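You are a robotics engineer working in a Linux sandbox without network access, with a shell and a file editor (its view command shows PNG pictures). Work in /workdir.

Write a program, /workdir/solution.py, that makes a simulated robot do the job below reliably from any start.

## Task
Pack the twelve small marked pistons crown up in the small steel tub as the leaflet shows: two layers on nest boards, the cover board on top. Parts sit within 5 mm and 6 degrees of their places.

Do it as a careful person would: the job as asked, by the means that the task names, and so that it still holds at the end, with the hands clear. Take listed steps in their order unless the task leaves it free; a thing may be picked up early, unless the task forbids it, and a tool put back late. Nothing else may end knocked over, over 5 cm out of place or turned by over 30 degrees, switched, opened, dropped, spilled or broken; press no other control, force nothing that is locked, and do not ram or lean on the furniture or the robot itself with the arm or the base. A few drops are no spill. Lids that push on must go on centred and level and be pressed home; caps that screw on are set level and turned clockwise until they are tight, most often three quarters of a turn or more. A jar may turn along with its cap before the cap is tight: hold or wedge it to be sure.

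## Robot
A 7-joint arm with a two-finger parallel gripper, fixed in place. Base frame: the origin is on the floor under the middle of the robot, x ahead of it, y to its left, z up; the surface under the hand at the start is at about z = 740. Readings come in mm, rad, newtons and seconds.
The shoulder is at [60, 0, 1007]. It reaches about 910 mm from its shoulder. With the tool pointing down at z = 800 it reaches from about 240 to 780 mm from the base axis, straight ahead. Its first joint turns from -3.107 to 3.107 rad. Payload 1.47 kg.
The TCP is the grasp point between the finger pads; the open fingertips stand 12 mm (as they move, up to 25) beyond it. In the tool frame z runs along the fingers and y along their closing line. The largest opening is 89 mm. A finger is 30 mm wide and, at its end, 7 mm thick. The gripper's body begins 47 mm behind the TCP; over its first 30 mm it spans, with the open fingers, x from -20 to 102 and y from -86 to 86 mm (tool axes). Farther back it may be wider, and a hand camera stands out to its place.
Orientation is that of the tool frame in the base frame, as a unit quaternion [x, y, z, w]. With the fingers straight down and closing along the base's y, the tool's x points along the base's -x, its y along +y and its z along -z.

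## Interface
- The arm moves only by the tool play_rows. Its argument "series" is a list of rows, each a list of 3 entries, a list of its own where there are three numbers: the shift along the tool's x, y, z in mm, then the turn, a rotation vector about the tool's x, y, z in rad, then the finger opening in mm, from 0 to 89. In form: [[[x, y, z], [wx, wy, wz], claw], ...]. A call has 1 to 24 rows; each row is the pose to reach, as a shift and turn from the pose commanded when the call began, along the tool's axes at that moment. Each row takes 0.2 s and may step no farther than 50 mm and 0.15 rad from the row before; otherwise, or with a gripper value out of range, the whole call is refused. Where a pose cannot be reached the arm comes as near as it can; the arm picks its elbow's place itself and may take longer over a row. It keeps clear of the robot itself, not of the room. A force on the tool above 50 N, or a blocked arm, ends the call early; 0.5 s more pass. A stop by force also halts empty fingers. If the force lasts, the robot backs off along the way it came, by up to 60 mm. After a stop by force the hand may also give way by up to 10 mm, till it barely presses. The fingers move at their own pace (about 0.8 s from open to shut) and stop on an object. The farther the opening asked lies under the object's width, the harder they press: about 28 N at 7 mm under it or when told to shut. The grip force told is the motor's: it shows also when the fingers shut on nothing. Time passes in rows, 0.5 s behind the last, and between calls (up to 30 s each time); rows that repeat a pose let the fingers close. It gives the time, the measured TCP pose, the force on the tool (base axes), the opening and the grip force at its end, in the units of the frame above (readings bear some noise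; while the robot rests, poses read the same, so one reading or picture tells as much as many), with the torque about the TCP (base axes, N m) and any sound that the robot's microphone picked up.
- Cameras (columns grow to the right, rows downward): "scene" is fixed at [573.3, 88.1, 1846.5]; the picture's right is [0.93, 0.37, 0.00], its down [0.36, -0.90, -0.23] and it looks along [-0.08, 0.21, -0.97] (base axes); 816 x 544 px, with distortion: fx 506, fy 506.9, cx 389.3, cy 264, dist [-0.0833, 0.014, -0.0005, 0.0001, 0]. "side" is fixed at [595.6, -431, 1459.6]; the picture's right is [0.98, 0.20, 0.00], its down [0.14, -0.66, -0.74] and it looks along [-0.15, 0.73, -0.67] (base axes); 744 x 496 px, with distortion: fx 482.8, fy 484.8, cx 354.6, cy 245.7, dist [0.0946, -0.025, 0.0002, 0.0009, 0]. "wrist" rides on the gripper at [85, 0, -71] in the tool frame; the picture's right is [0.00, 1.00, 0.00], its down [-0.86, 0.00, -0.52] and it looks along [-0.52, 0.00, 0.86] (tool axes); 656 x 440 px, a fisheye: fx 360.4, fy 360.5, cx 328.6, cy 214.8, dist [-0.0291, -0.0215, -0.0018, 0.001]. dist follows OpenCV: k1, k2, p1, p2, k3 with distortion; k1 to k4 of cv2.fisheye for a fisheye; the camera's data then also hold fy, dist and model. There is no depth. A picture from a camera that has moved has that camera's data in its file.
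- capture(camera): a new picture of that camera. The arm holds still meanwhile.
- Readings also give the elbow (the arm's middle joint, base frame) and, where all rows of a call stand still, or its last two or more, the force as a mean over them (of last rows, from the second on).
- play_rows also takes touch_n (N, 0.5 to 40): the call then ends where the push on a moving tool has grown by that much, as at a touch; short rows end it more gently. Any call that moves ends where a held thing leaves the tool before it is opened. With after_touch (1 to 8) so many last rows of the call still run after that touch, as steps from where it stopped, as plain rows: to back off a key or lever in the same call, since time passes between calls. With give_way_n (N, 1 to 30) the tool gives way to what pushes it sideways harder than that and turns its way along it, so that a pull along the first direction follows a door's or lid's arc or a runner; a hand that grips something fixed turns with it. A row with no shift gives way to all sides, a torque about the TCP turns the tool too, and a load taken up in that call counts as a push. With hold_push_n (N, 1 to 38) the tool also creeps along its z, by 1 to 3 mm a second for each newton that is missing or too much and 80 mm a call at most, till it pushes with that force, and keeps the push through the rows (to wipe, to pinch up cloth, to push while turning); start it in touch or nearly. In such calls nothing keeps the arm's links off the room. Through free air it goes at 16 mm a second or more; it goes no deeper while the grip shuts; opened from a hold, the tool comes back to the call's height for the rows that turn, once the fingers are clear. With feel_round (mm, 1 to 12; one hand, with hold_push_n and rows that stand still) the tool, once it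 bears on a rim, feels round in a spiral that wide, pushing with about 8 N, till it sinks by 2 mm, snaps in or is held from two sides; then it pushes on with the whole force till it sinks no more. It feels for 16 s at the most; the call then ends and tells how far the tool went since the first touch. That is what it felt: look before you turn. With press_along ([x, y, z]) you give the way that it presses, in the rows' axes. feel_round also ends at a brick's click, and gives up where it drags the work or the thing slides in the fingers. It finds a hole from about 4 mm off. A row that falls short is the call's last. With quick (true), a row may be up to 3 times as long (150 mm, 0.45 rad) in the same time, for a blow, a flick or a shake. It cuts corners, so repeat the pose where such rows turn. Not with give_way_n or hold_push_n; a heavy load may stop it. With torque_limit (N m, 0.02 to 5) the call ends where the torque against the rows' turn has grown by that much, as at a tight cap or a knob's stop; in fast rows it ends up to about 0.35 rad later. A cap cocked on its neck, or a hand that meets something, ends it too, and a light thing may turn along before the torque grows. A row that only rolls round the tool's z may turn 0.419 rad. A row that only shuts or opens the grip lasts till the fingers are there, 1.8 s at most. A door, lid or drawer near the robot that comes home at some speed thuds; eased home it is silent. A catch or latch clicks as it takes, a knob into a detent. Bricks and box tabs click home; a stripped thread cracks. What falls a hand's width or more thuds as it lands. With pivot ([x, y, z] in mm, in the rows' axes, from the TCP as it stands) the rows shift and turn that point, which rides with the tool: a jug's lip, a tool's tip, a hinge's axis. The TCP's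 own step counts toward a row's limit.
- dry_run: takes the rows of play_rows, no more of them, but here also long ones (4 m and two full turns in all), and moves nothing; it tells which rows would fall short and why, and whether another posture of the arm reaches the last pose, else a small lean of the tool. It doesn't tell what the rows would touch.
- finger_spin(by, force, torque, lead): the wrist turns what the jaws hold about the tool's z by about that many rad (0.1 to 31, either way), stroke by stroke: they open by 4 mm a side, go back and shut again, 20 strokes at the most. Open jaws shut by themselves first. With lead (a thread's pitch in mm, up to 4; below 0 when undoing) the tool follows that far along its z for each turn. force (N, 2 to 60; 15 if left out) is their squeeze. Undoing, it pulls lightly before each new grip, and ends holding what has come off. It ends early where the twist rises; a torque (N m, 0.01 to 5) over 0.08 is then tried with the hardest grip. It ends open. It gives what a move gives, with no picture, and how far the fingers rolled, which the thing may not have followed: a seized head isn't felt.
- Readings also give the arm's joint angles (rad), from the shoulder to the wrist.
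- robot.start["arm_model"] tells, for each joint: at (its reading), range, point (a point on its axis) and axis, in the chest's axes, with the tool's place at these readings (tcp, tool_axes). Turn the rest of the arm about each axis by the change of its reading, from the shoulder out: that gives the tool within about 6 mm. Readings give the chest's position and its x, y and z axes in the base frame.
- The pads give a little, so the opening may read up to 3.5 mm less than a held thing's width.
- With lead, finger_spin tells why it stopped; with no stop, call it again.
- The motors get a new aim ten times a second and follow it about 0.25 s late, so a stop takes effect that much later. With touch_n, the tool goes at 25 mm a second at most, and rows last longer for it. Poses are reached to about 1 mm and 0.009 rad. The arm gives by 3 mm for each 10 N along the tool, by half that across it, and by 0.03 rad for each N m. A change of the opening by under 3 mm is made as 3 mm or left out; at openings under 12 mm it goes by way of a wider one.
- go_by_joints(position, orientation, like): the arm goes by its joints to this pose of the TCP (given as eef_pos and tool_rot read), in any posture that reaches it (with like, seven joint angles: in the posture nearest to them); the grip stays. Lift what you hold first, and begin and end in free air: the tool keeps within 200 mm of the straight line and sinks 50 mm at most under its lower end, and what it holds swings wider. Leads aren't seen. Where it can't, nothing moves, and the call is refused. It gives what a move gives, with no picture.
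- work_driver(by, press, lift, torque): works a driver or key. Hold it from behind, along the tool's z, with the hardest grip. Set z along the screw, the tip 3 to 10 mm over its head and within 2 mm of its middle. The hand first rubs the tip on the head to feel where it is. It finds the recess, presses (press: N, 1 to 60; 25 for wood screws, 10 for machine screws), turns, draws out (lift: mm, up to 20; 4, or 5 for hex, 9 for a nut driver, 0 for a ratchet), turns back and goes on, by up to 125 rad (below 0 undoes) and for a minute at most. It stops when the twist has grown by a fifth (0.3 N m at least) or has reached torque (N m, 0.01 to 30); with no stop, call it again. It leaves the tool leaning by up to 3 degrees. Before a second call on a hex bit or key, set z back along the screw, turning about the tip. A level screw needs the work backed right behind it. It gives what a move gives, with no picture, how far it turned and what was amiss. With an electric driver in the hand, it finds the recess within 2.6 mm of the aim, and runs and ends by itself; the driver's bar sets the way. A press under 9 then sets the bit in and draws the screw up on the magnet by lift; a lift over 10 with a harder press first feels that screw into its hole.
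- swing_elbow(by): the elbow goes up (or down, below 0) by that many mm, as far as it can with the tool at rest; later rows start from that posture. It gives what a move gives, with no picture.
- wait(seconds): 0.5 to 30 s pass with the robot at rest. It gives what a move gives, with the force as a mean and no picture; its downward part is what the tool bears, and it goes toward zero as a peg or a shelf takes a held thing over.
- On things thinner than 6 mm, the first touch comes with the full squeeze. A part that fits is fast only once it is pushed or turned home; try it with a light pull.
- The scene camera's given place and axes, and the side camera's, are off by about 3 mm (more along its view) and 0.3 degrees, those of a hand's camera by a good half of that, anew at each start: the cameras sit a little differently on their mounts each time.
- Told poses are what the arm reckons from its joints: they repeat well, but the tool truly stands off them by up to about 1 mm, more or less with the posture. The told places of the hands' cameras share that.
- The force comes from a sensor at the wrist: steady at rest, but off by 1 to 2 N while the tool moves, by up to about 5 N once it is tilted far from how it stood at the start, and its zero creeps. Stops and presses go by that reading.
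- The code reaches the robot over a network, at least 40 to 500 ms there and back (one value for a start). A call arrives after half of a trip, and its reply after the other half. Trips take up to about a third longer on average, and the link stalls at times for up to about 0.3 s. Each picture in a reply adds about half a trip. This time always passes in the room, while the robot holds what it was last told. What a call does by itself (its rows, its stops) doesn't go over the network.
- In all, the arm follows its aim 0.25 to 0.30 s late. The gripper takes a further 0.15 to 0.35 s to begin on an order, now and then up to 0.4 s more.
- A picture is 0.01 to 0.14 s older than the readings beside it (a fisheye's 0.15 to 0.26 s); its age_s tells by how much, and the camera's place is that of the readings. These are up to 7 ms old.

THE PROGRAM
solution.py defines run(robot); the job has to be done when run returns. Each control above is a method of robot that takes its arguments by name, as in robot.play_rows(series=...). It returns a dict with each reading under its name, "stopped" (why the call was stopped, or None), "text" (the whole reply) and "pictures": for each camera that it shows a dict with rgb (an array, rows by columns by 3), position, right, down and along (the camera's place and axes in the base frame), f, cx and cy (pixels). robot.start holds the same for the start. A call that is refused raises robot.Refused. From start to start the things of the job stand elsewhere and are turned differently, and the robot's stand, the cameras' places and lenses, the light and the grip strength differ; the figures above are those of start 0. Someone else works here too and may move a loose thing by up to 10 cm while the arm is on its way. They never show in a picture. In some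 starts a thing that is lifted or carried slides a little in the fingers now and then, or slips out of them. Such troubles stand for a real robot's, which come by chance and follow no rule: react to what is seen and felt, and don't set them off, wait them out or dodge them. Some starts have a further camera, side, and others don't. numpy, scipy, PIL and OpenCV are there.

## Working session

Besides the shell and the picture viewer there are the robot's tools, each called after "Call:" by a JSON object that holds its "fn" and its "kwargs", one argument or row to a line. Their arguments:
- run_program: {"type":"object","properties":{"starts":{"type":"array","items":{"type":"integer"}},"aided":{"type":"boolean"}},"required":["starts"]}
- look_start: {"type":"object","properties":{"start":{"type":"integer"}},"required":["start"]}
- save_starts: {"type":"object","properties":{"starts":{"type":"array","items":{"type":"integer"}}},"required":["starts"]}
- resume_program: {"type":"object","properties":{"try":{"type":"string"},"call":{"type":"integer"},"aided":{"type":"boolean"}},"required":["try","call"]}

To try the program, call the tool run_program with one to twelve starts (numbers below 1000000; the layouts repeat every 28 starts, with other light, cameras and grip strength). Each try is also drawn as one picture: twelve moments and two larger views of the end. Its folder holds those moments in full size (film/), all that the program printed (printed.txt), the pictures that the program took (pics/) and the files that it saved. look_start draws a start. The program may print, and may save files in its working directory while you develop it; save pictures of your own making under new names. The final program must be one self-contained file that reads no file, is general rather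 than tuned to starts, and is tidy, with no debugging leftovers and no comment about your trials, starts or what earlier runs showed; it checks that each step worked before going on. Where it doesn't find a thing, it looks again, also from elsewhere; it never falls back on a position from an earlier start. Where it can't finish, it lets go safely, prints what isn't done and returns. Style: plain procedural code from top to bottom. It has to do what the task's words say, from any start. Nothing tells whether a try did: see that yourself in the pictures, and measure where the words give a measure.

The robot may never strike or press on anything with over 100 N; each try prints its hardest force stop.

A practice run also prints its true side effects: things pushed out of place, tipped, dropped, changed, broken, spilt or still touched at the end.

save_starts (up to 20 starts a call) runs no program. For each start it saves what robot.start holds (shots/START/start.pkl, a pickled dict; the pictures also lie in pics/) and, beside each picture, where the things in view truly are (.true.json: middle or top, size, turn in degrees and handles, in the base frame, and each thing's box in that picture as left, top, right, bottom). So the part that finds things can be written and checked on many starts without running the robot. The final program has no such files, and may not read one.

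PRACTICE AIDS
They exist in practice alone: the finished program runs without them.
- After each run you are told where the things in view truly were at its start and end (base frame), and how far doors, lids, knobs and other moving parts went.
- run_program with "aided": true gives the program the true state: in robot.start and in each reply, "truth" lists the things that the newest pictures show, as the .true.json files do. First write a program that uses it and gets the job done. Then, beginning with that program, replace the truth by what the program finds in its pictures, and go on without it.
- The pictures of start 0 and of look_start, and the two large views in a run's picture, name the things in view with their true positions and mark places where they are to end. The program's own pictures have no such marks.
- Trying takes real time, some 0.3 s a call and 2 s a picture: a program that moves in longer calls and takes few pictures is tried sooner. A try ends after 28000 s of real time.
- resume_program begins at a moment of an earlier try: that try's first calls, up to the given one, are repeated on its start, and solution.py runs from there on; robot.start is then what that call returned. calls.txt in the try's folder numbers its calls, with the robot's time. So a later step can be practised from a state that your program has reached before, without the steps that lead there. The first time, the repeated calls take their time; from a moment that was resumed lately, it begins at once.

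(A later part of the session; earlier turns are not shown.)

View /workdir/v/scall.png

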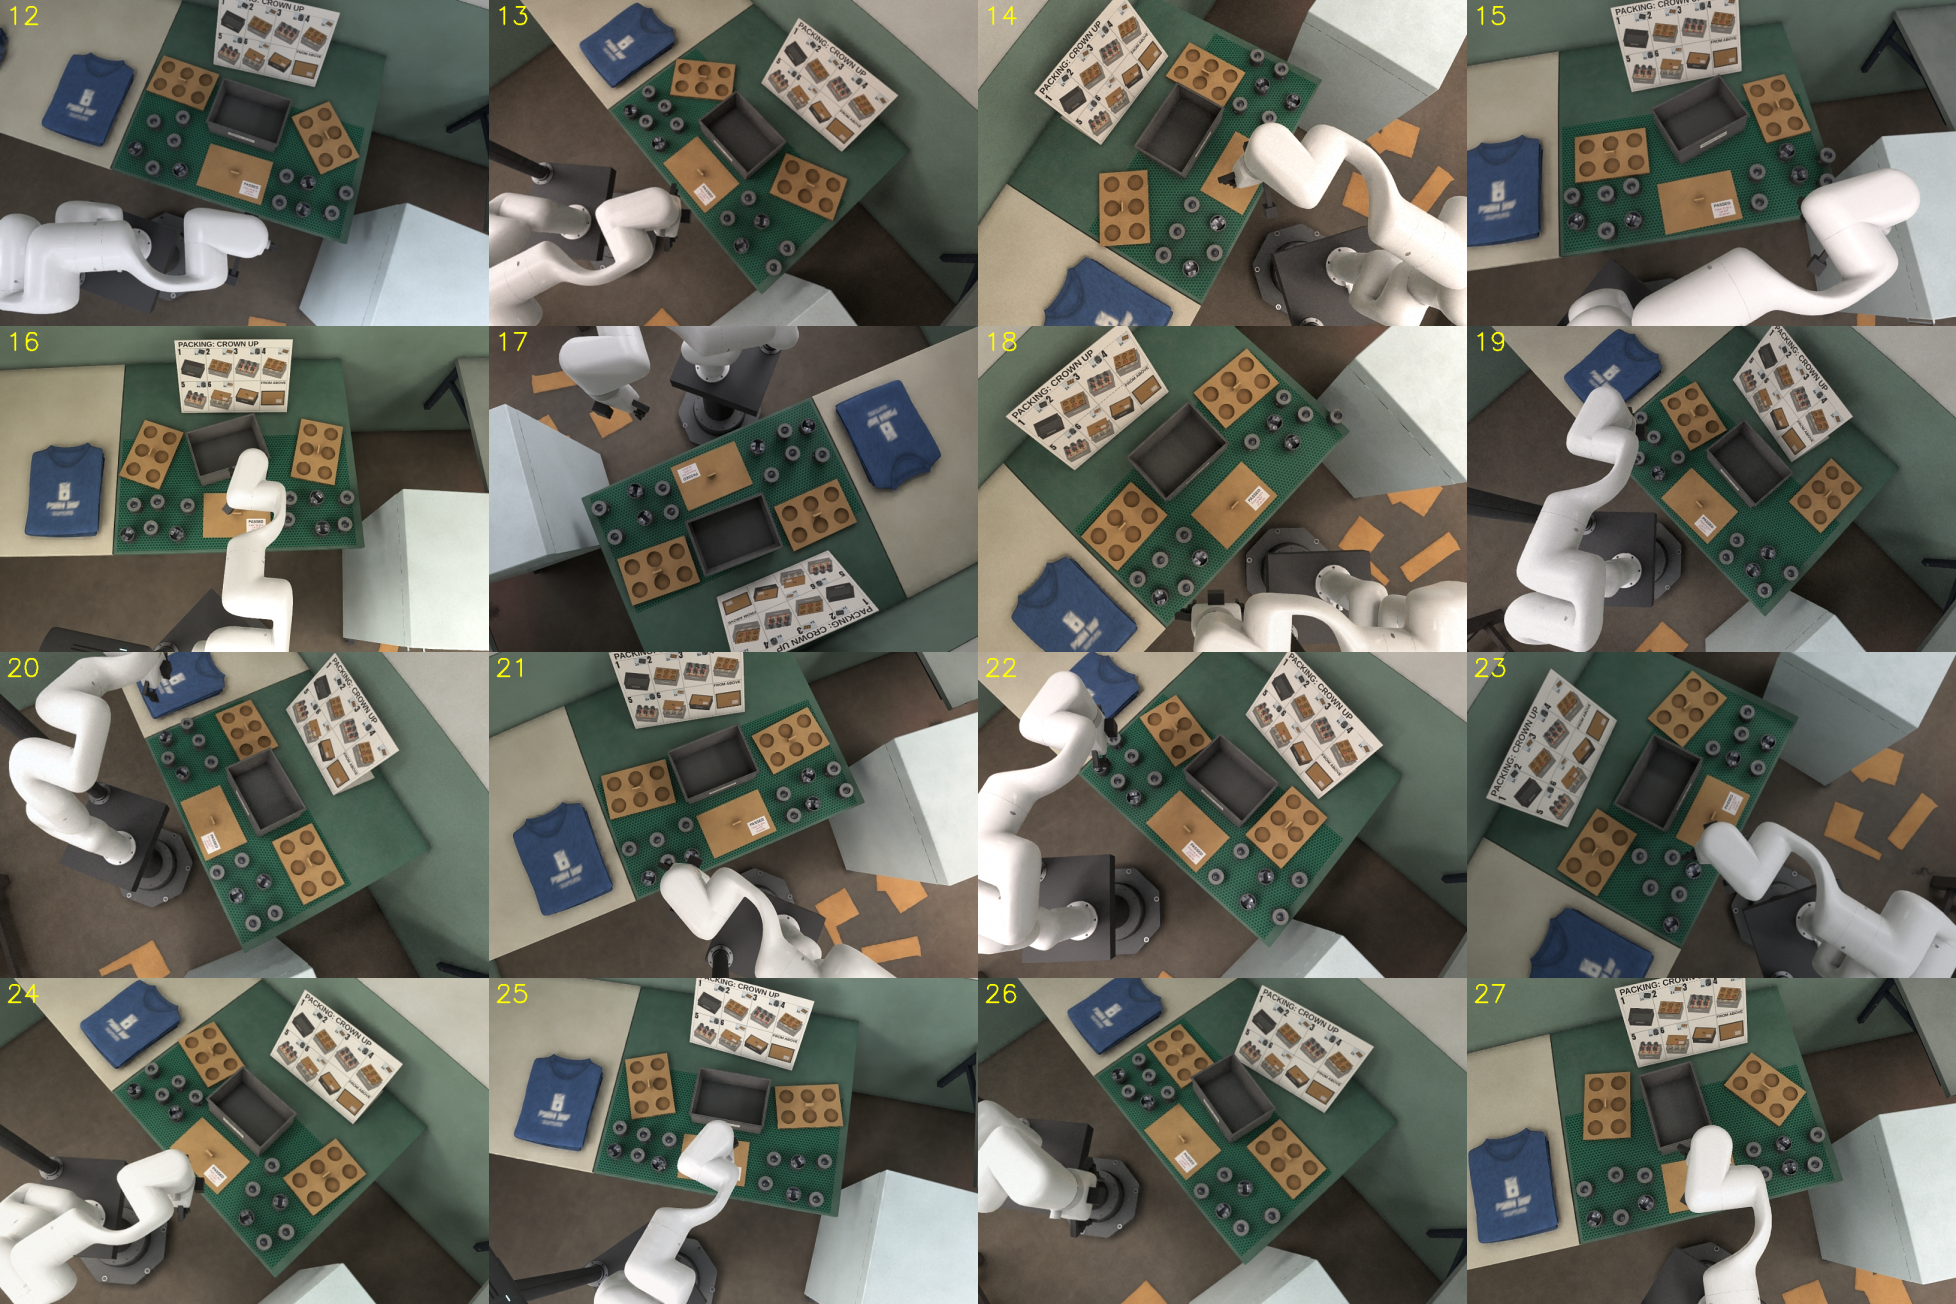

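Call:
{"fn": "look_start", "kwargs": {
  "start": 7
}}

```text
time: 0.0
eef_pos: [384.5, -49.7, 1114.0]
tool_rot: [0.0, 1.0, 0.0, 0.0]
force: [0.0, 0.0, 0.0]
moment: [0.0, 0.0, 0.0]
gripper_width: 88.7
grasp_force: 0.0
joint angles: [-1.688, -1.04, 0.775, 2.011, 0.698, 1.92, 2.194]
elbow: [123.8, 228.0, 1186.9]
chest position: [0.0, 0.1, 1007.1]
chest axes: [[1.0, 0.0002, 0.0], [-0.0002, 1.0, 0.0], [0.0, 0.0, 1.0]]
pictures: runs/004_start7/pics/000_scene.png, runs/004_start7/pics/000_wrist.png, runs/004_start7/pics/000_side.png
```

```bash
cd /workdir; python3 -c "
import cv2,numpy as np
im=cv2.imread('shots/16/pics/000_scene.png')[10:160,280:500]
im2=cv2.imread('shots/9/pics/000_scene.png')[0:190,210:470]
cv2.imwrite('v/a.png',cv2.resize(im2,None,fx=5,fy=5,interpolation=cv2.INTER_CUBIC))
"; ls runs/*/pics
```

```text
runs/001_start0/pics:
000_scene.json
000_scene.png
000_side.json
000_side.png
000_wrist.json
000_wrist.png

runs/004_start7/pics:
000_scene.json
000_scene.png
000_side.json
000_side.png
000_wrist.json
000_wrist.png
```

View /workdir/v/a.png

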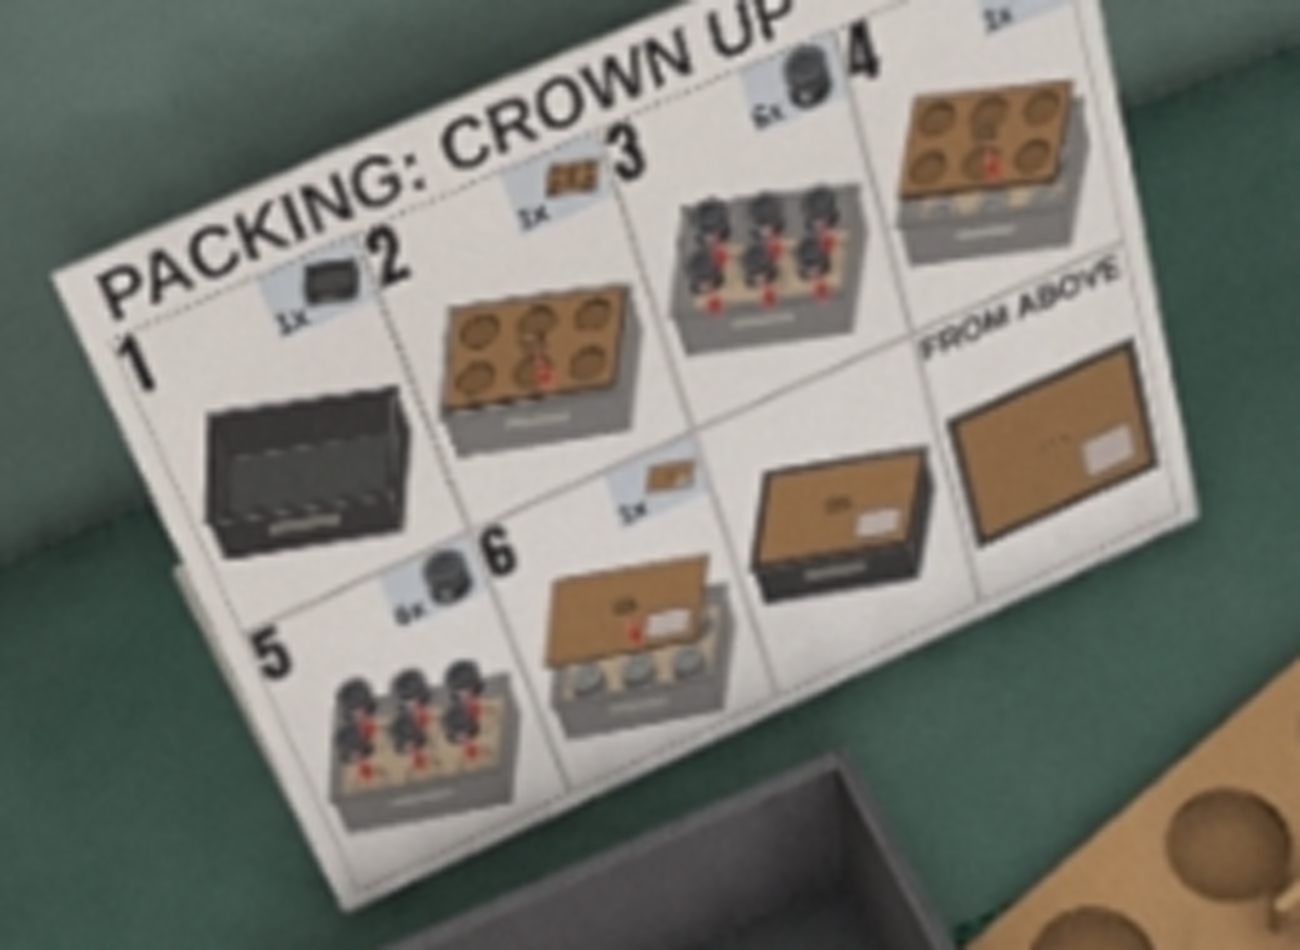

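View /workdir/runs/004_start7/pics/000_scene.png

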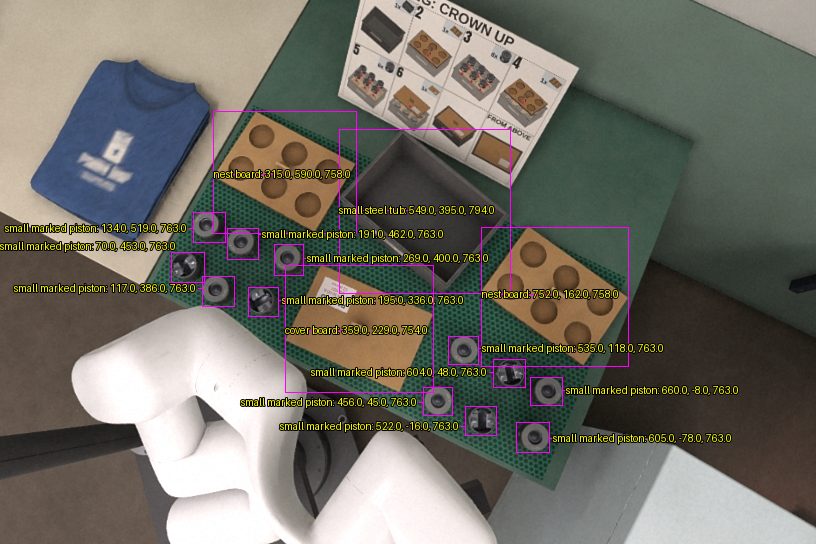

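```bash
cd /workdir; python3 -c "
import pickle,json
for s in range(28):
    d=pickle.load(open(f'shots/{s}/start.pkl','rb'))
    print(s,d['eef_pos'],d['joint angles'],d['chest position'],list(d['pictures']))
for s in [1,5,7,8,14,19,20]:
    th={}
    for c in ['scene','wrist','side']:
        for t in json.load(open(f'shots/{s}/pics/000_{c}.true.json'))['things']:
            th[(t['name'],tuple(t['centre']))]=t
    print(s,[(int(t['centre'][0]),int(t['centre'][1]),int(t['tilt'])) for t in th.values() if 'pist' in t['name']], set(t['name'] for t in th.values()))
"
```

```text
0 [158.1, 381.2, 1058.3] [1.286, -0.29, 0.026, 2.075, 0.009, 1.356, -1.831] [-0.0, -0.1, 1007.0] ['scene', 'wrist', 'side']
1 [410.7, 213.3, 1046.8] [0.918, -0.248, -0.328, 2.056, -0.082, 1.321, -2.524] [-0.0, -0.1, 1007.1] ['scene', 'wrist', 'side']
2 [441.3, -58.8, 1118.9] [1.295, -0.735, -0.934, 1.868, -0.578, 1.735, -2.74] [-0.1, 0.0, 1007.1] ['scene', 'wrist', 'side']
3 [187.2, 377.2, 1065.4] [1.241, -0.274, 0.003, 2.042, 0.0, 1.375, -1.895] [-0.0, 0.0, 1007.3] ['scene', 'wrist', 'side']
4 [392.8, 362.2, 1067.7] [0.805, 0.044, 0.024, 1.7, -0.002, 1.398, -2.314] [0.0, 0.2, 1007.1] ['scene', 'wrist', 'side']
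5 [450.5, 224.6, 1100.2] [0.525, -0.089, -0.002, 1.759, -0.002, 1.471, -2.621] [-0.0, 0.0, 1007.1] ['scene', 'wrist', 'side']
6 [-64.1, 455.3, 1013.5] [1.827, -0.017, 0.009, 1.927, 0.0, 1.234, -1.306] [0.1, 0.0, 1007.1] ['scene', 'wrist', 'side']
7 [384.5, -49.7, 1114.0] [-1.688, -1.04, 0.775, 2.011, 0.698, 1.92, 2.194] [0.0, 0.1, 1007.1] ['scene', 'wrist', 'side']
8 [337.4, 363.4, 1042.2] [0.899, -0.075, 0.019, 1.908, 0.002, 1.309, -2.224] [0.1, -0.1, 1006.8] ['scene', 'wrist', 'side']
9 [394.2, -63.9, 1101.5] [-1.676, -0.986, 0.817, 2.03, 0.684, 1.841, 2.213] [0.0, -0.0, 1007.0] ['scene', 'wrist', 'side']
10 [461.7, 28.5, 1014.6] [0.913, -0.353, -0.738, 2.157, -0.246, 1.258, -2.857] [0.0, -0.1, 1007.0] ['scene', 'wrist', 'side']
11 [262.3, 286.2, 1028.4] [0.955, -0.436, 0.002, 2.285, 0.0, 1.293, -2.187] [-0.0, 0.1, 1007.0] ['scene', 'wrist', 'side']
12 [198.7, -351.6, 1063.0] [-1.18, -0.344, -0.012, 2.11, -0.003, 1.374, 1.951] [-0.1, 0.0, 1007.0] ['scene', 'wrist', 'side']
13 [471.0, 17.7, 1025.8] [1.491, -0.714, -1.101, 2.066, -0.628, 1.471, -2.557] [0.1, -0.0, 1006.9] ['scene', 'wrist', 'side']
14 [375.2, 270.2, 1113.5] [0.756, -0.201, -0.042, 1.833, -0.009, 1.511, -2.426] [0.2, -0.1, 1007.0] ['scene', 'wrist', 'side']
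15 [488.1, -209.2, 1109.9] [-0.438, 0.005, -0.016, 1.627, 0.0, 1.51, 2.688] [-0.2, 0.1, 1007.1] ['scene', 'wrist', 'side']
16 [440.9, 301.2, 1015.2] [0.614, 0.028, 0.054, 1.871, -0.002, 1.244, -2.471] [0.1, 0.0, 1006.9] ['scene', 'wrist', 'side']
17 [396.4, -99.4, 1106.9] [-1.642, -0.827, 0.826, 2.002, 0.581, 1.742, 2.244] [-0.0, -0.0, 1007.1] ['scene', 'wrist', 'side']
18 [89.0, 395.8, 1106.0] [1.494, -0.269, 0.002, 1.92, 0.0, 1.489, -1.646] [0.1, 0.1, 1007.1] ['scene', 'wrist', 'side']
19 [139.0, 378.8, 1056.2] [1.325, -0.314, 0.035, 2.105, 0.012, 1.351, -1.787] [0.1, -0.0, 1007.0] ['scene', 'wrist', 'side']
20 [73.2, 522.3, 1016.5] [1.539, 0.152, 0.005, 1.714, -0.002, 1.276, -1.595] [-0.1, 0.0, 1007.0] ['scene', 'wrist', 'side']
21 [154.9, 359.0, 1015.5] [1.325, -0.36, -0.01, 2.26, -0.003, 1.241, -1.827] [-0.1, 0.1, 1006.9] ['scene', 'wrist', 'side']
22 [244.4, 463.2, 1064.2] [1.127, 0.066, 0.068, 1.684, -0.005, 1.391, -1.946] [0.1, 0.1, 1007.1] ['scene', 'wrist', 'side']
23 [384.3, 257.1, 1054.9] [0.731, -0.22, -0.054, 2.019, -0.012, 1.344, -2.461] [0.1, 0.0, 1006.9] ['scene', 'wrist', 'side']
24 [439.1, 43.2, 1078.6] [1.445, -0.714, -0.927, 2.014, -0.552, 1.602, -2.506] [-0.0, 0.2, 1007.1] ['scene', 'wrist', 'side']
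25 [454.8, 210.9, 1055.7] [0.609, -0.11, -0.112, 1.908, -0.014, 1.344, -2.641] [-0.0, -0.0, 1007.0] ['scene', 'wrist', 'side']
26 [382.6, -83.9, 1104.4] [-0.62, -0.503, 0.267, 2.1, 0.126, 1.531, 2.752] [0.1, 0.2, 1007.1] ['scene', 'wrist', 'side']
27 [393.0, 237.0, 1056.7] [0.888, -0.248, -0.239, 2.035, -0.059, 1.347, -2.47] [0.1, 0.1, 1007.0] ['scene', 'wrist', 'side']
1 [(169, 555, 0), (226, 497, 0), (310, 444, 0), (101, 500, 180), (175, 423, 0), (227, 348, 180), (584, 155, 0), (671, 47, 180), (742, 1, 0), (512, 77, 0), (580, 18, 180), (637, -80, 0)] {'cover board', 'small marked piston', 'small steel tub', 'nest board'}
5 [(140, 607, 0), (203, 525, 0), (289, 455, 0), (66, 509, 180), (134, 460, 0), (207, 405, 180), (547, 174, 0), (617, 114, 180), (670, 13, 0), (460, 115, 0), (532, 67, 180), (569, -53, 0)] {'cover board', 'small marked piston', 'small steel tub', 'nest board'}
7 [(134, 519, 0), (191, 462, 0), (269, 400, 0), (70, 453, 180), (117, 386, 0), (195, 336, 180), (535, 118, 0), (604, 48, 180), (660, -8, 0), (456, 45, 0), (522, -16, 180), (605, -78, 0)] {'cover board', 'small marked piston', 'small steel tub', 'nest board'}
8 [(257, 463, 0), (322, 403, 0), (411, 312, 0), (203, 398, 180), (268, 311, 0), (346, 248, 180), (725, 131, 0), (780, 54, 180), (858, -16, 0), (613, -8, 0), (773, -69, 180), (715, -124, 0)] {'cover board', 'small marked piston', 'small steel tub', 'nest board'}
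14 [(257, 562, 0), (318, 502, 0), (389, 433, 0), (194, 488, 180), (221, 402, 0), (308, 367, 180), (686, 180, 0), (738, 80, 180), (854, 64, 0), (610, 96, 0), (650, -8, 180), (779, -5, 0)] {'cover board', 'small marked piston', 'small steel tub', 'nest board'}
19 [(99, 580, 0), (154, 502, 0), (249, 422, 0), (47, 520, 180), (97, 418, 0), (175, 360, 180), (470, 117, 0), (582, 72, 180), (663, 1, 0), (432, 56, 0), (527, 11, 180), (567, -58, 0)] {'cover board', 'small marked piston', 'small steel tub', 'nest board'}
20 [(123, 550, 0), (196, 492, 0), (276, 419, 0), (64, 465, 180), (109, 383, 0), (187, 342, 180), (505, 99, 0), (599, 54, 180), (666, -35, 0), (437, 32, 0), (526, -21, 180), (606, -89, 0)] {'cover board', 'small marked piston', 'small steel tub', 'nest board'}
```

```bash
cd /workdir; mkdir -p dev; cat > dev/geo.py <<'E'
import numpy as np, cv2, pickle, json
def project(cam, P):
    P=np.asarray(P,float)-np.asarray(cam['position'])
    x,y,z=P@np.asarray(cam['right']),P@np.asarray(cam['down']),P@np.asarray(cam['along'])
    k=cam['dist']
    if cam['model']=='fisheye':
        r=np.hypot(x,y)+1e-9; t=np.arctan2(r,z); t2=t*t
        s=t*(1+t2*(k[0]+t2*(k[1]+t2*(k[2]+t2*k[3]))))/r
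        a,b=x*s,y*s
    else:
        x=x/z;y=y/z;r2=x*x+y*y;s=1+r2*(k[0]+r2*(k[1]+r2*k[4]))
        a=x*s+2*k[2]*x*y+k[3]*(r2+2*x*x); b=y*s+k[2]*(r2+2*y*y)+2*k[3]*x*y
    return np.stack([cam['cx']+cam['f']*a,cam['cy']+cam['fy']*b],-1)
def ray(cam,uv):
    uv=np.asarray(uv,float).reshape(-1,1,2)
    K=np.array([[cam['f'],0,cam['cx']],[0,cam['fy'],cam['cy']],[0,0,1]])
    D=np.array(cam['dist'],float)
    p=(cv2.fisheye.undistortPoints(uv,K,D) if cam['model']=='fisheye' else cv2.undistortPoints(uv,K,D)).reshape(-1,2)
    d=p[:,:1]*np.array(cam['right'])+p[:,1:]*np.array(cam['down'])+np.array(cam['along'])
    return d/np.linalg.norm(d,axis=1,keepdims=True)
def onz(cam,uv,z):
    d=ray(cam,uv);o=np.array(cam['position']);return o+d*((z-o[2])/d[:,2:])
def tri(obs):
    A=np.zeros((3,3));b=np.zeros(3)
    for cam,uv in obs:
        d=ray(cam,uv)[0];M=np.eye(3)-np.outer(d,d);A+=M;b+=M@np.array(cam['position'])
    return np.linalg.solve(A,b)
def ortho(cam,c,yaw,w,h,z,res):
    u=(np.arange(int(w/res))+.5)*res-w/2; v=(np.arange(int(h/res))+.5)*res-h/2
    U,V=np.meshgrid(u,-v); cs,sn=np.cos(yaw),np.sin(yaw)
    P=np.stack([c[0]+cs*U-sn*V,c[1]+sn*U+cs*V,np.full_like(U,z)],-1)
    m=project(cam,P).astype(np.float32)
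    return cv2.remap(cam['rgb'],m[...,0],m[...,1],cv2.INTER_CUBIC)
def start(s): return pickle.load(open(f'/workdir/shots/{s}/start.pkl','rb'))
def loadpic(path):
    c=json.load(open(path[:-4]+'.json')); c['rgb']=cv2.imread(path)[...,::-1].copy()
    for k in ('position','right','down','along','dist'): c[k]=np.array(c[k],float)
    return c
def save(p,rgb): cv2.imwrite(p,np.ascontiguousarray(rgb[...,::-1]))
E
python3 -c "
import sys; sys.path.insert(0,'dev')
from geo import *
d=start(0)['pictures'];a,b=d['scene'],d['side']
print('leaflet top l',tri([(a,(560,21)),(b,(473,42))]))
print('leaflet top r',tri([(a,(683,200)),(b,(636,101))]))
print('leaflet bot r',tri([(a,(565,267)),(b,(550,233))]))
print('cab corner',tri([(a,(432,458)),(b,(577,404))]))
print('table corner',tri([(a,(365,482)),(b,(409,484))]),tri([(a,(694,329)),(b,(720,263))]))
print('stand corner',tri([(a,(240,258)),(b,(216,267))]),tri([(a,(178,401)),(b,(120,424))]))
print('pole',onz(a,(128,232),740), onz(start(2)['pictures']['scene'],(128,326),740),onz(start(10)['pictures']['scene'],(588,468),740))
ims=[]
for s in [0,2,8,12,14,15,17,18,26]:
    o=ortho(start(s)['pictures']['scene'],(450,200),0,1500,1500,740,2.5).copy()
    for r in (300,500,700,900): cv2.circle(o,(int((750-450+60)/2.5),int((750+200)/2.5)),int(r/2.5),(255,255,0),1)
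    cv2.putText(o,str(s),(10,40),0,1.4,(0,255,255),2)
    ims.append(o)
save('v/a.png',np.vstack([np.hstack(ims[i*3:i*3+3]) for i in range(3)]))
"
```

```text
leaflet top l [ 629.15142436  847.84998324 1011.49571296]
leaflet top r [ 946.5720763   573.76044448 1013.13463747]
leaflet bot r [849.05662254 465.13842113 749.81121123]
cab corner [752.29526341 -28.5682443  875.31560943]
table corner [ 607.7326361  -123.84501277  728.34785087] [1169.33209322  441.47691474  744.80624081]
stand corner [165.12182532 212.12358663 751.02832477] [ 163.84223137 -126.3461121   737.70066953]
pole [[-116.41201522  169.36649026  740.        ]] [[-100.83894435  171.05078705  740.        ]] [[-97.22833139 171.47671365 740.        ]]
```

View /workdir/v/a.png

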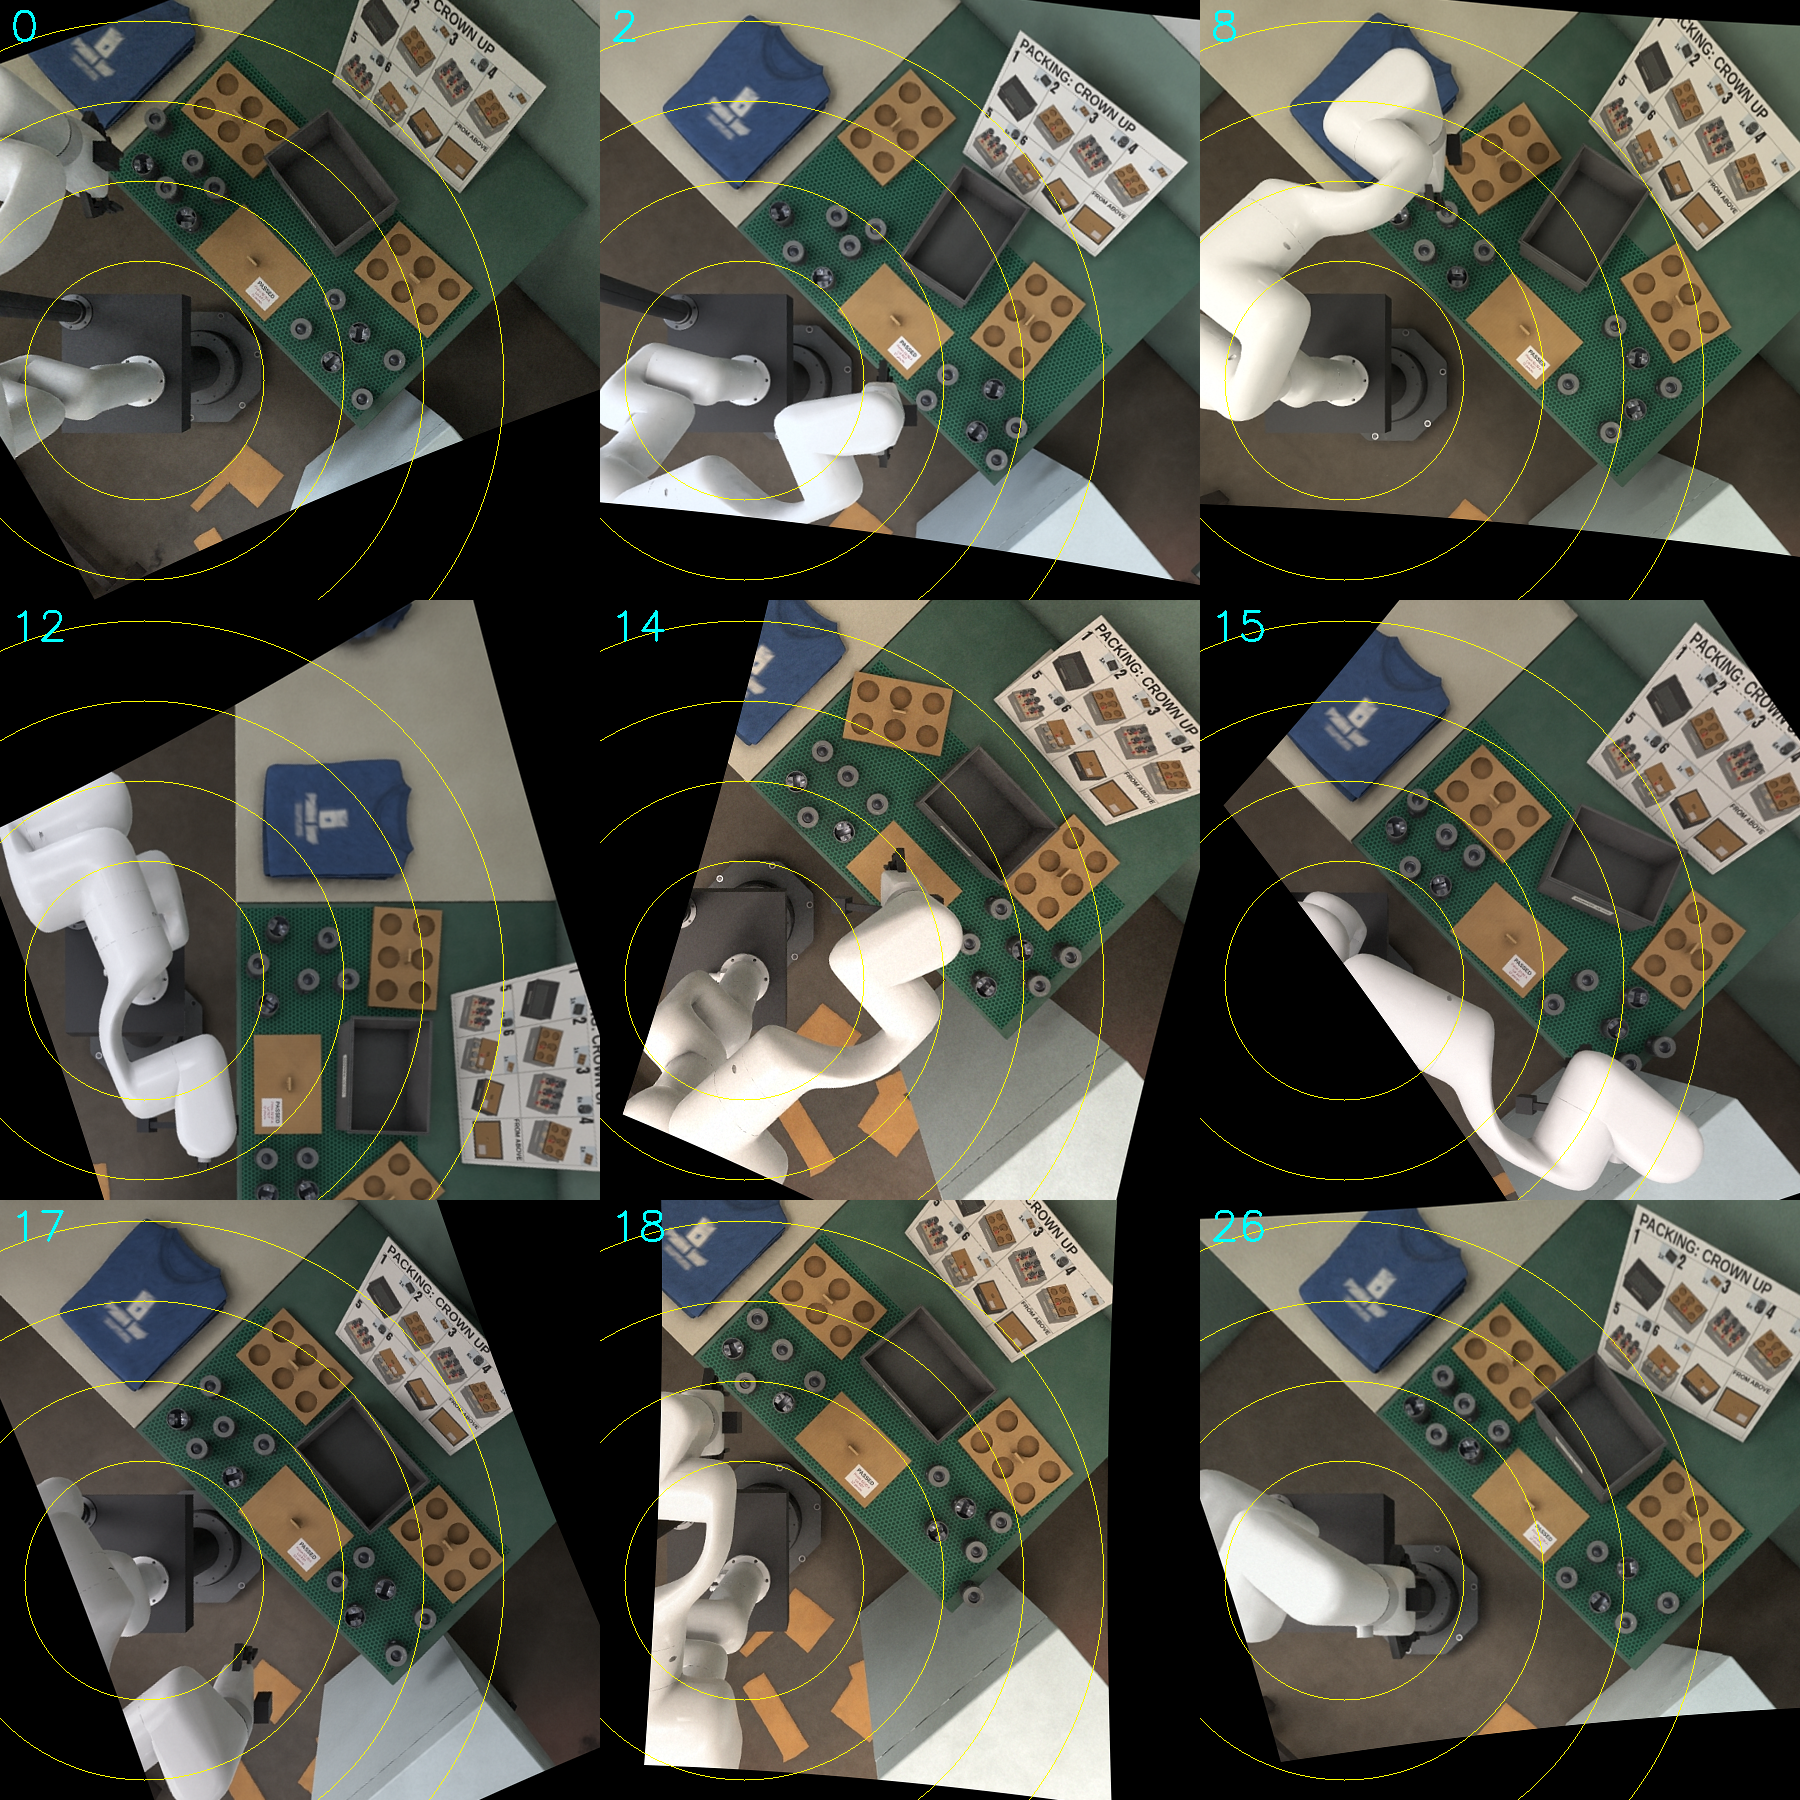

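```bash
cd /workdir; cat > dev/base.py <<'E'
import numpy as np, cv2
from scipy.spatial.transform import Rotation as Rot
S={}
def pose(heading, lean=0.0):
    c,s=np.cos(heading),np.sin(heading)
    return np.array([[-c,-s,0],[-s,c,0],[0,0,-1.0]])@Rot.from_rotvec([0,-lean,0]).as_matrix()
def note(r):
    S['r']=r; S['p']=np.array(r['eef_pos'],float); S['R']=Rot.from_quat(r['tool_rot']).as_matrix(); S['q']=np.array(r['joint angles']); return r
def fk(q):
    m=S['m']; R=np.eye(3); t=np.zeros(3); pts=[];ax=[]
    for i in range(7):
        a=np.array(m['axis'][i]);a=a/np.linalg.norm(a);p=np.array(m['point'][i])
        pts.append(R@p+t); ax.append(R@a)
        Ri=Rot.from_rotvec(a*(q[i]-m['at'][i])).as_matrix()
        t=t+R@(p-Ri@p); R=R@Ri
    c=np.array([0,0,1007.])
    return R@np.array(m['tcp'])+t+c, R@np.array(m['tool_axes']).T, np.array(pts)+c, np.array(ax)
def move(robot,p,R,w,step=45,**kw):
    p=np.array(p,float)
    while True:
        d=S['R'].T@(p-S['p']); rv=Rot.from_matrix(S['R'].T@R).as_rotvec()
        n=max(1,int(np.ceil(max(np.linalg.norm(d)/step,np.linalg.norm(rv)/0.14))))
        rows=[[list(d*k/n),list(rv*k/n),w] for k in range(1,min(n,24)+1)]
        r=note(robot.play_rows(series=rows,**kw))
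        if n<=24 or r['stopped']: return r
def joints(robot,p,R,like=None):
    a=np.arctan2(p[1],p[0]-60); h=np.arctan2(R[1,1],R[0,1])-np.pi/2
    like=[a,0.2,0,1.4,0,1.4,(a-h-np.pi+np.pi)%(2*np.pi)-np.pi]
    return note(robot.go_by_joints(position=list(map(float,p)),orientation=list(Rot.from_matrix(R).as_quat()),like=list(map(float,like))))
E
cat dev/base.py > solution.py; cat >> solution.py <<'E'
def run(robot):
    note(robot.start); S['m']=robot.start['arm_model']
    print(robot.start.get('truth'))
    def show(tag,p,R):
        r=S['r']; print(tag,np.round(p,1),r['text'],list(r['pictures']))
    D=np.radians
    def look(tag,p,h,lean=0,j=True,w=89):
        R=pose(D(h),D(lean))
        try:
            if j:
                joints(robot,[p[0],p[1],max(p[2],1000)],R)
            move(robot,p,R,w)
        except robot.Refused as e: print('refused',e)
        show(tag,p,R)
        r=robot.capture(camera='wrist'); print(r.keys(), r['text'])
    look('tub',[506,357,1000],135)
    look('tub',[506,357,900],135,j=False)
    look('cover',[356,206,850],135)
    look('piston',[276,419,830],135)
    look('piston',[187,342,830],135,j=False)
    look('nest',[355,616,850],135)
    look('leaflet',[560,560,950],60,25)
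    look('leaflet',[660,450,950],60,25,j=False)
    robot.capture(camera='side')
E
```

```text
(no output)
```

Call:
{"fn": "run_program", "kwargs": {
  "starts": [20],
  "aided": true
}}

```text
start 20: the program ran to its end; ended at 21 s after 21 calls; force stops 0; side effects: none; picture: runs/005_start20/film.png
truly, at the start (base frame, mm): small steel tub middle [506.0, 357.0, 794.0], turned -45.0 degrees; nest board middle [355.0, 616.0, 758.0], turned -45.0 degrees; small marked piston middle [123.0, 550.0, 763.0], turned 146.0 degrees; small marked piston middle [196.0, 492.0, 763.0], turned 95.0 degrees; small marked piston middle [276.0, 419.0, 763.0], turned 33.0 degrees; small marked piston middle [64.0, 465.0, 763.0], turned 91.0 degrees; small marked piston middle [109.0, 383.0, 763.0], turned 143.0 degrees; small marked piston middle [187.0, 342.0, 763.0], turned 170.0 degrees; nest board middle [734.0, 170.0, 758.0], turned -46.0 degrees; small marked piston middle [505.0, 99.0, 763.0], turned 36.0 degrees; small marked piston middle [599.0, 54.0, 763.0], turned 75.0 degrees; small marked piston middle [666.0, -35.0, 763.0], turned 141.0 degrees; small marked piston middle [437.0, 32.0, 763.0], turned 61.0 degrees; small marked piston middle [526.0, -21.0, 763.0], turned -137.0 degrees; small marked piston middle [606.0, -89.0, 763.0], turned -130.0 degrees; cover board middle [356.0, 206.0, 754.0], turned -47.0 degrees
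truly, at the end (base frame, mm): small steel tub middle [506.0, 357.0, 794.0], turned -45.0 degrees; nest board middle [355.0, 616.0, 758.0], turned -45.0 degrees; small marked piston middle [123.0, 550.0, 763.0], turned 146.0 degrees; small marked piston middle [196.0, 492.0, 763.0], turned 95.0 degrees; small marked piston middle [276.0, 419.0, 763.0], turned 33.0 degrees; small marked piston middle [64.0, 465.0, 763.0], turned 91.0 degrees; small marked piston middle [109.0, 383.0, 763.0], turned 143.0 degrees; small marked piston middle [187.0, 342.0, 763.0], turned 170.0 degrees; nest board middle [734.0, 170.0, 758.0], turned -46.0 degrees; small marked piston middle [505.0, 99.0, 763.0], turned 36.0 degrees; small marked piston middle [599.0, 54.0, 763.0], turned 75.0 degrees; small marked piston middle [666.0, -35.0, 763.0], turned 141.0 degrees; small marked piston middle [437.0, 32.0, 763.0], turned 61.0 degrees; small marked piston middle [526.0, -21.0, 763.0], turned -137.0 degrees; small marked piston middle [606.0, -89.0, 763.0], turned -130.0 degrees; cover board middle [356.0, 206.0, 754.0], turned -47.0 degrees
, 0.2, 0.4]
moment: [-0.02, -0.04, 0.01]
gripper_width: 88.7
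grasp_force: 0.0
joint angles: [0.899, 0.211, 0.199, 2.21, -0.061, 0.728, 1.923]
elbow: [120.9, 94.1, 1282.9]
joints allow a turn about the tool's z of: [1.222, -5.585]
chest position: [-0.1, 0.0, 1007.0]
chest axes: [[1.0, 0.0, 0.0], [0.0, 1.0, 0.0], [0.0, 0.0, 1.0]] []
dict_keys(['stopped', 'text', 'taken', 'truth', 'pictures']) taken
piston [187 342 830] time: 15.3
eef_pos: [186.4, 341.5, 829.1]
tool_rot: [0.924, -0.383, 0.001, -0.002]
force: [0.0, -0.1, -0.4]
moment: [0.0, 0.01, 0.0]
gripper_width: 88.7
grasp_force: 0.0
joint angles: [0.948, -0.113, 0.274, 2.611, 0.049, 0.637, 1.965]
elbow: [58.1, 21.9, 1304.0]
joints allow a turn about the tool's z of: [1.047, -5.061]
chest position: [-0.1, 0.0, 1007.0]
chest axes: [[1.0, 0.0, 0.0], [0.0, 1.0, 0.0], [0.0, 0.0, 1.0]] []
dict_keys(['stopped', 'text', 'taken', 'truth', 'pictures']) taken
refused it found no way there; nothing moved
nest [355 616 850] time: 15.3
eef_pos: [186.4, 341.5, 829.1]
tool_rot: [0.924, -0.383, 0.001, -0.002]
force: [0.0, -0.1, -0.4]
moment: [0.0, 0.01, 0.0]
gripper_width: 88.7
grasp_force: 0.0
joint angles: [0.948, -0.113, 0.274, 2.611, 0.049, 0.637, 1.965]
elbow: [58.1, 21.9, 1304.0]
joints allow a turn about the tool's z of: [1.047, -5.061]
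chest position: [-0.1, 0.0, 1007.0]
chest axes: [[1.0, 0.0, 0.0], [0.0, 1.0, 0.0], [0.0, 0.0, 1.0]] []
dict_keys(['stopped', 'text', 'taken', 'truth', 'pictures']) taken
leaflet [560 560 950] time: 19.3
eef_pos: [559.9, 560.6, 951.0]
tool_rot: [-0.487, 0.846, 0.107, 0.189]
force: [0.3, 0.3, 0.2]
moment: [-0.06, 0.05, 0.01]
gripper_width: 88.7
grasp_force: 0.0
joint angles: [1.054, 0.749, -0.365, 1.206, 0.456, 0.826, 2.69]
elbow: [192.0, 194.8, 1188.1]
joints allow a turn about the tool's z of: [0.524, -6.283]
chest position: [-0.1, 0.0, 1007.0]
chest axes: [[1.0, 0.0, 0.0], [0.0, 1.0, 0.0], [0.0, 0.0, 1.0]] []
dict_keys(['stopped', 'text', 'taken', 'truth', 'pictures']) taken
leaflet [660 450 950] time: 20.8
eef_pos: [660.1, 450.9, 949.9]
tool_rot: [-0.488, 0.845, 0.108, 0.189]
force: [0.1, 0.4, 0.6]
moment: [-0.07, 0.05, 0.02]
gripper_width: 88.7
grasp_force: 0.0
joint angles: [0.799, 0.766, -0.325, 1.155, 0.525, 0.895, 2.442]
elbow: [238.8, 160.0, 1183.0]
joints allow a turn about the tool's z of: [0.698, -5.934]
chest position: [-0.1, 0.0, 1007.0]
chest axes: [[1.0, 0.0, 0.0], [0.0, 1.0, 0.0], [0.0, 0.0, 1.0]] []
dict_keys(['stopped', 'text', 'taken', 'truth', 'pictures']) taken
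```

```bash
cd /workdir; ls runs/005_start20 runs/005_start20/pics; cat runs/005_start20/calls.txt; head -c 2500 runs/005_start20/printed.txt; python3 -c "
import cv2,numpy as np,glob
f=sorted(glob.glob('runs/005_start20/pics/*wrist.png'))
print(f)
ims=[cv2.imread(x) for x in f][-8:]
ims=[ims[i] for i in (0,1,2,3,6,7)]
cv2.imwrite('v/a.png',cv2.resize(np.vstack([np.hstack(ims[i*2:i*2+2]) for i in range(3)]),None,fx=1.4,fy=1.4,interpolation=cv2.INTER_CUBIC))
"
```

```text
runs/005_start20:
calls.txt
film
film.png
pics
printed.txt
solution.py

runs/005_start20/pics:
000_scene.json
000_scene.png
000_side.json
000_side.png
000_wrist.json
000_wrist.png
004_wrist.json
004_wrist.png
006_wrist.json
006_wrist.png
009_wrist.json
009_wrist.png
013_wrist.json
013_wrist.png
016_wrist.json
016_wrist.png
018_wrist.json
018_wrist.png
021_wrist.json
021_wrist.png
024_wrist.json
024_wrist.png
025_side.json
025_side.png
1 4.3 s go_by_joints
2 5.1 s play_rows
3 5.2 s capture
4 6.6 s play_rows
5 6.7 s capture
6 8.6 s go_by_joints
7 10.1 s play_rows
8 10.1 s capture
9 12.6 s go_by_joints
10 14.0 s play_rows
11 14.1 s capture
12 15.3 s play_rows
13 15.4 s capture
14 15.7 s capture
15 18.2 s go_by_joints
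16 19.3 s play_rows
17 19.4 s capture
18 20.8 s play_rows
19 21.0 s capture
20 21.1 s capture
[{'name': 'small steel tub', 'centre': [506.0, 357.0, 794.0], 'size': [268.0, 188.0, 108.0], 'yaw': -45.0, 'tilt': 0, 'foot_top_z': [740.0, 848.0]}, {'name': 'nest board', 'centre': [355.0, 616.0, 758.0], 'size': [247.0, 167.0, 36.0], 'yaw': -45.0, 'tilt': 0, 'foot_top_z': [740.0, 776.0]}, {'name': 'small marked piston', 'centre': [123.0, 550.0, 763.0], 'size': [52.0, 52.0, 46.0], 'yaw': 146.0, 'tilt': 0, 'foot_top_z': [740.0, 786.0]}, {'name': 'small marked piston', 'centre': [196.0, 492.0, 763.0], 'size': [52.0, 52.0, 46.0], 'yaw': 95.0, 'tilt': 0, 'foot_top_z': [740.0, 786.0]}, {'name': 'small marked piston', 'centre': [276.0, 419.0, 763.0], 'size': [52.0, 52.0, 46.0], 'yaw': 33.0, 'tilt': 0, 'foot_top_z': [740.0, 786.0]}, {'name': 'small marked piston', 'centre': [64.0, 465.0, 763.0], 'size': [52.0, 52.0, 46.0], 'yaw': 91.0, 'tilt': 180, 'foot_top_z': [740.0, 786.0]}, {'name': 'small marked piston', 'centre': [109.0, 383.0, 763.0], 'size': [52.0, 52.0, 46.0], 'yaw': 143.0, 'tilt': 0, 'foot_top_z': [740.0, 786.0]}, {'name': 'small marked piston', 'centre': [187.0, 342.0, 763.0], 'size': [52.0, 52.0, 46.0], 'yaw': 170.0, 'tilt': 180, 'foot_top_z': [740.0, 786.0]}, {'name': 'nest board', 'centre': [734.0, 170.0, 758.0], 'size': [247.0, 167.0, 36.0], 'yaw': -46.0, 'tilt': 0, 'foot_top_z': [740.0, 776.0]}, {'name': 'small marked piston', 'centre': [505.0, 99.0, 763.0], 'size': [52.0, 52.0, 46.0], 'yaw': 36.0, 'tilt': 0, 'foot_top_z': [740.0, 786.0]}, {'name': 'small marked piston', 'centre': [599.0, 54.0, 763.0], 'size': [52.0, 52.0, 46.0], 'yaw': 75.0, 'tilt': 180, 'foot_top_z': [740.0, 786.0]}, {'name': 'small marked piston', 'centre': [666.0, -35.0, 763.0], 'size': [52.0, 52.0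, 46.0], 'yaw': 141.0, 'tilt': 0, 'foot_top_z': [740.0, 786.0]}, {'name': 'small marked piston', 'centre': [437.0, 32.0, 763.0], 'size': [52.0, 52.0, 46.0], 'yaw': 61.0, 'tilt': 0, 'foot_top_z': [740.0, 786.0]}, {'name': 'small marked piston', 'centre': [526.0, -21.0, 763.0], 'size': [52.0, 52.0, 46.0], 'yaw': -137.0, 'tilt': 180, 'foot_top_z': [740.0, 786.0]}, {'name': 'small marked piston', 'centre': [606.0, -89.0, 763.0], 'size': [52.0, 52.0, 46.0], 'yaw': -130.0, 'tilt': 0, 'foot_top_z': [740.0, 786.0]}, {'name': 'cover board', 'centre': [356.0, 206.0, 754.0], 'size': [247.0, 167.0, 28.0], 'yaw': -47.0, 'tilt': 0, 'foot_top_z': [740.0, 768.0]}]
tub [ 506  357 1000] time: 5.1
eef_pos: [505.4, 356.6, 1000.0]
tool_rot: [0.924, -0.382, 0.0, -0.001]
force: [0.1, 0.0, -0.1]
moment: [-['runs/005_start20/pics/000_wrist.png', 'runs/005_start20/pics/004_wrist.png', 'runs/005_start20/pics/006_wrist.png', 'runs/005_start20/pics/009_wrist.png', 'runs/005_start20/pics/013_wrist.png', 'runs/005_start20/pics/016_wrist.png', 'runs/005_start20/pics/018_wrist.png', 'runs/005_start20/pics/021_wrist.png', 'runs/005_start20/pics/024_wrist.png']
```

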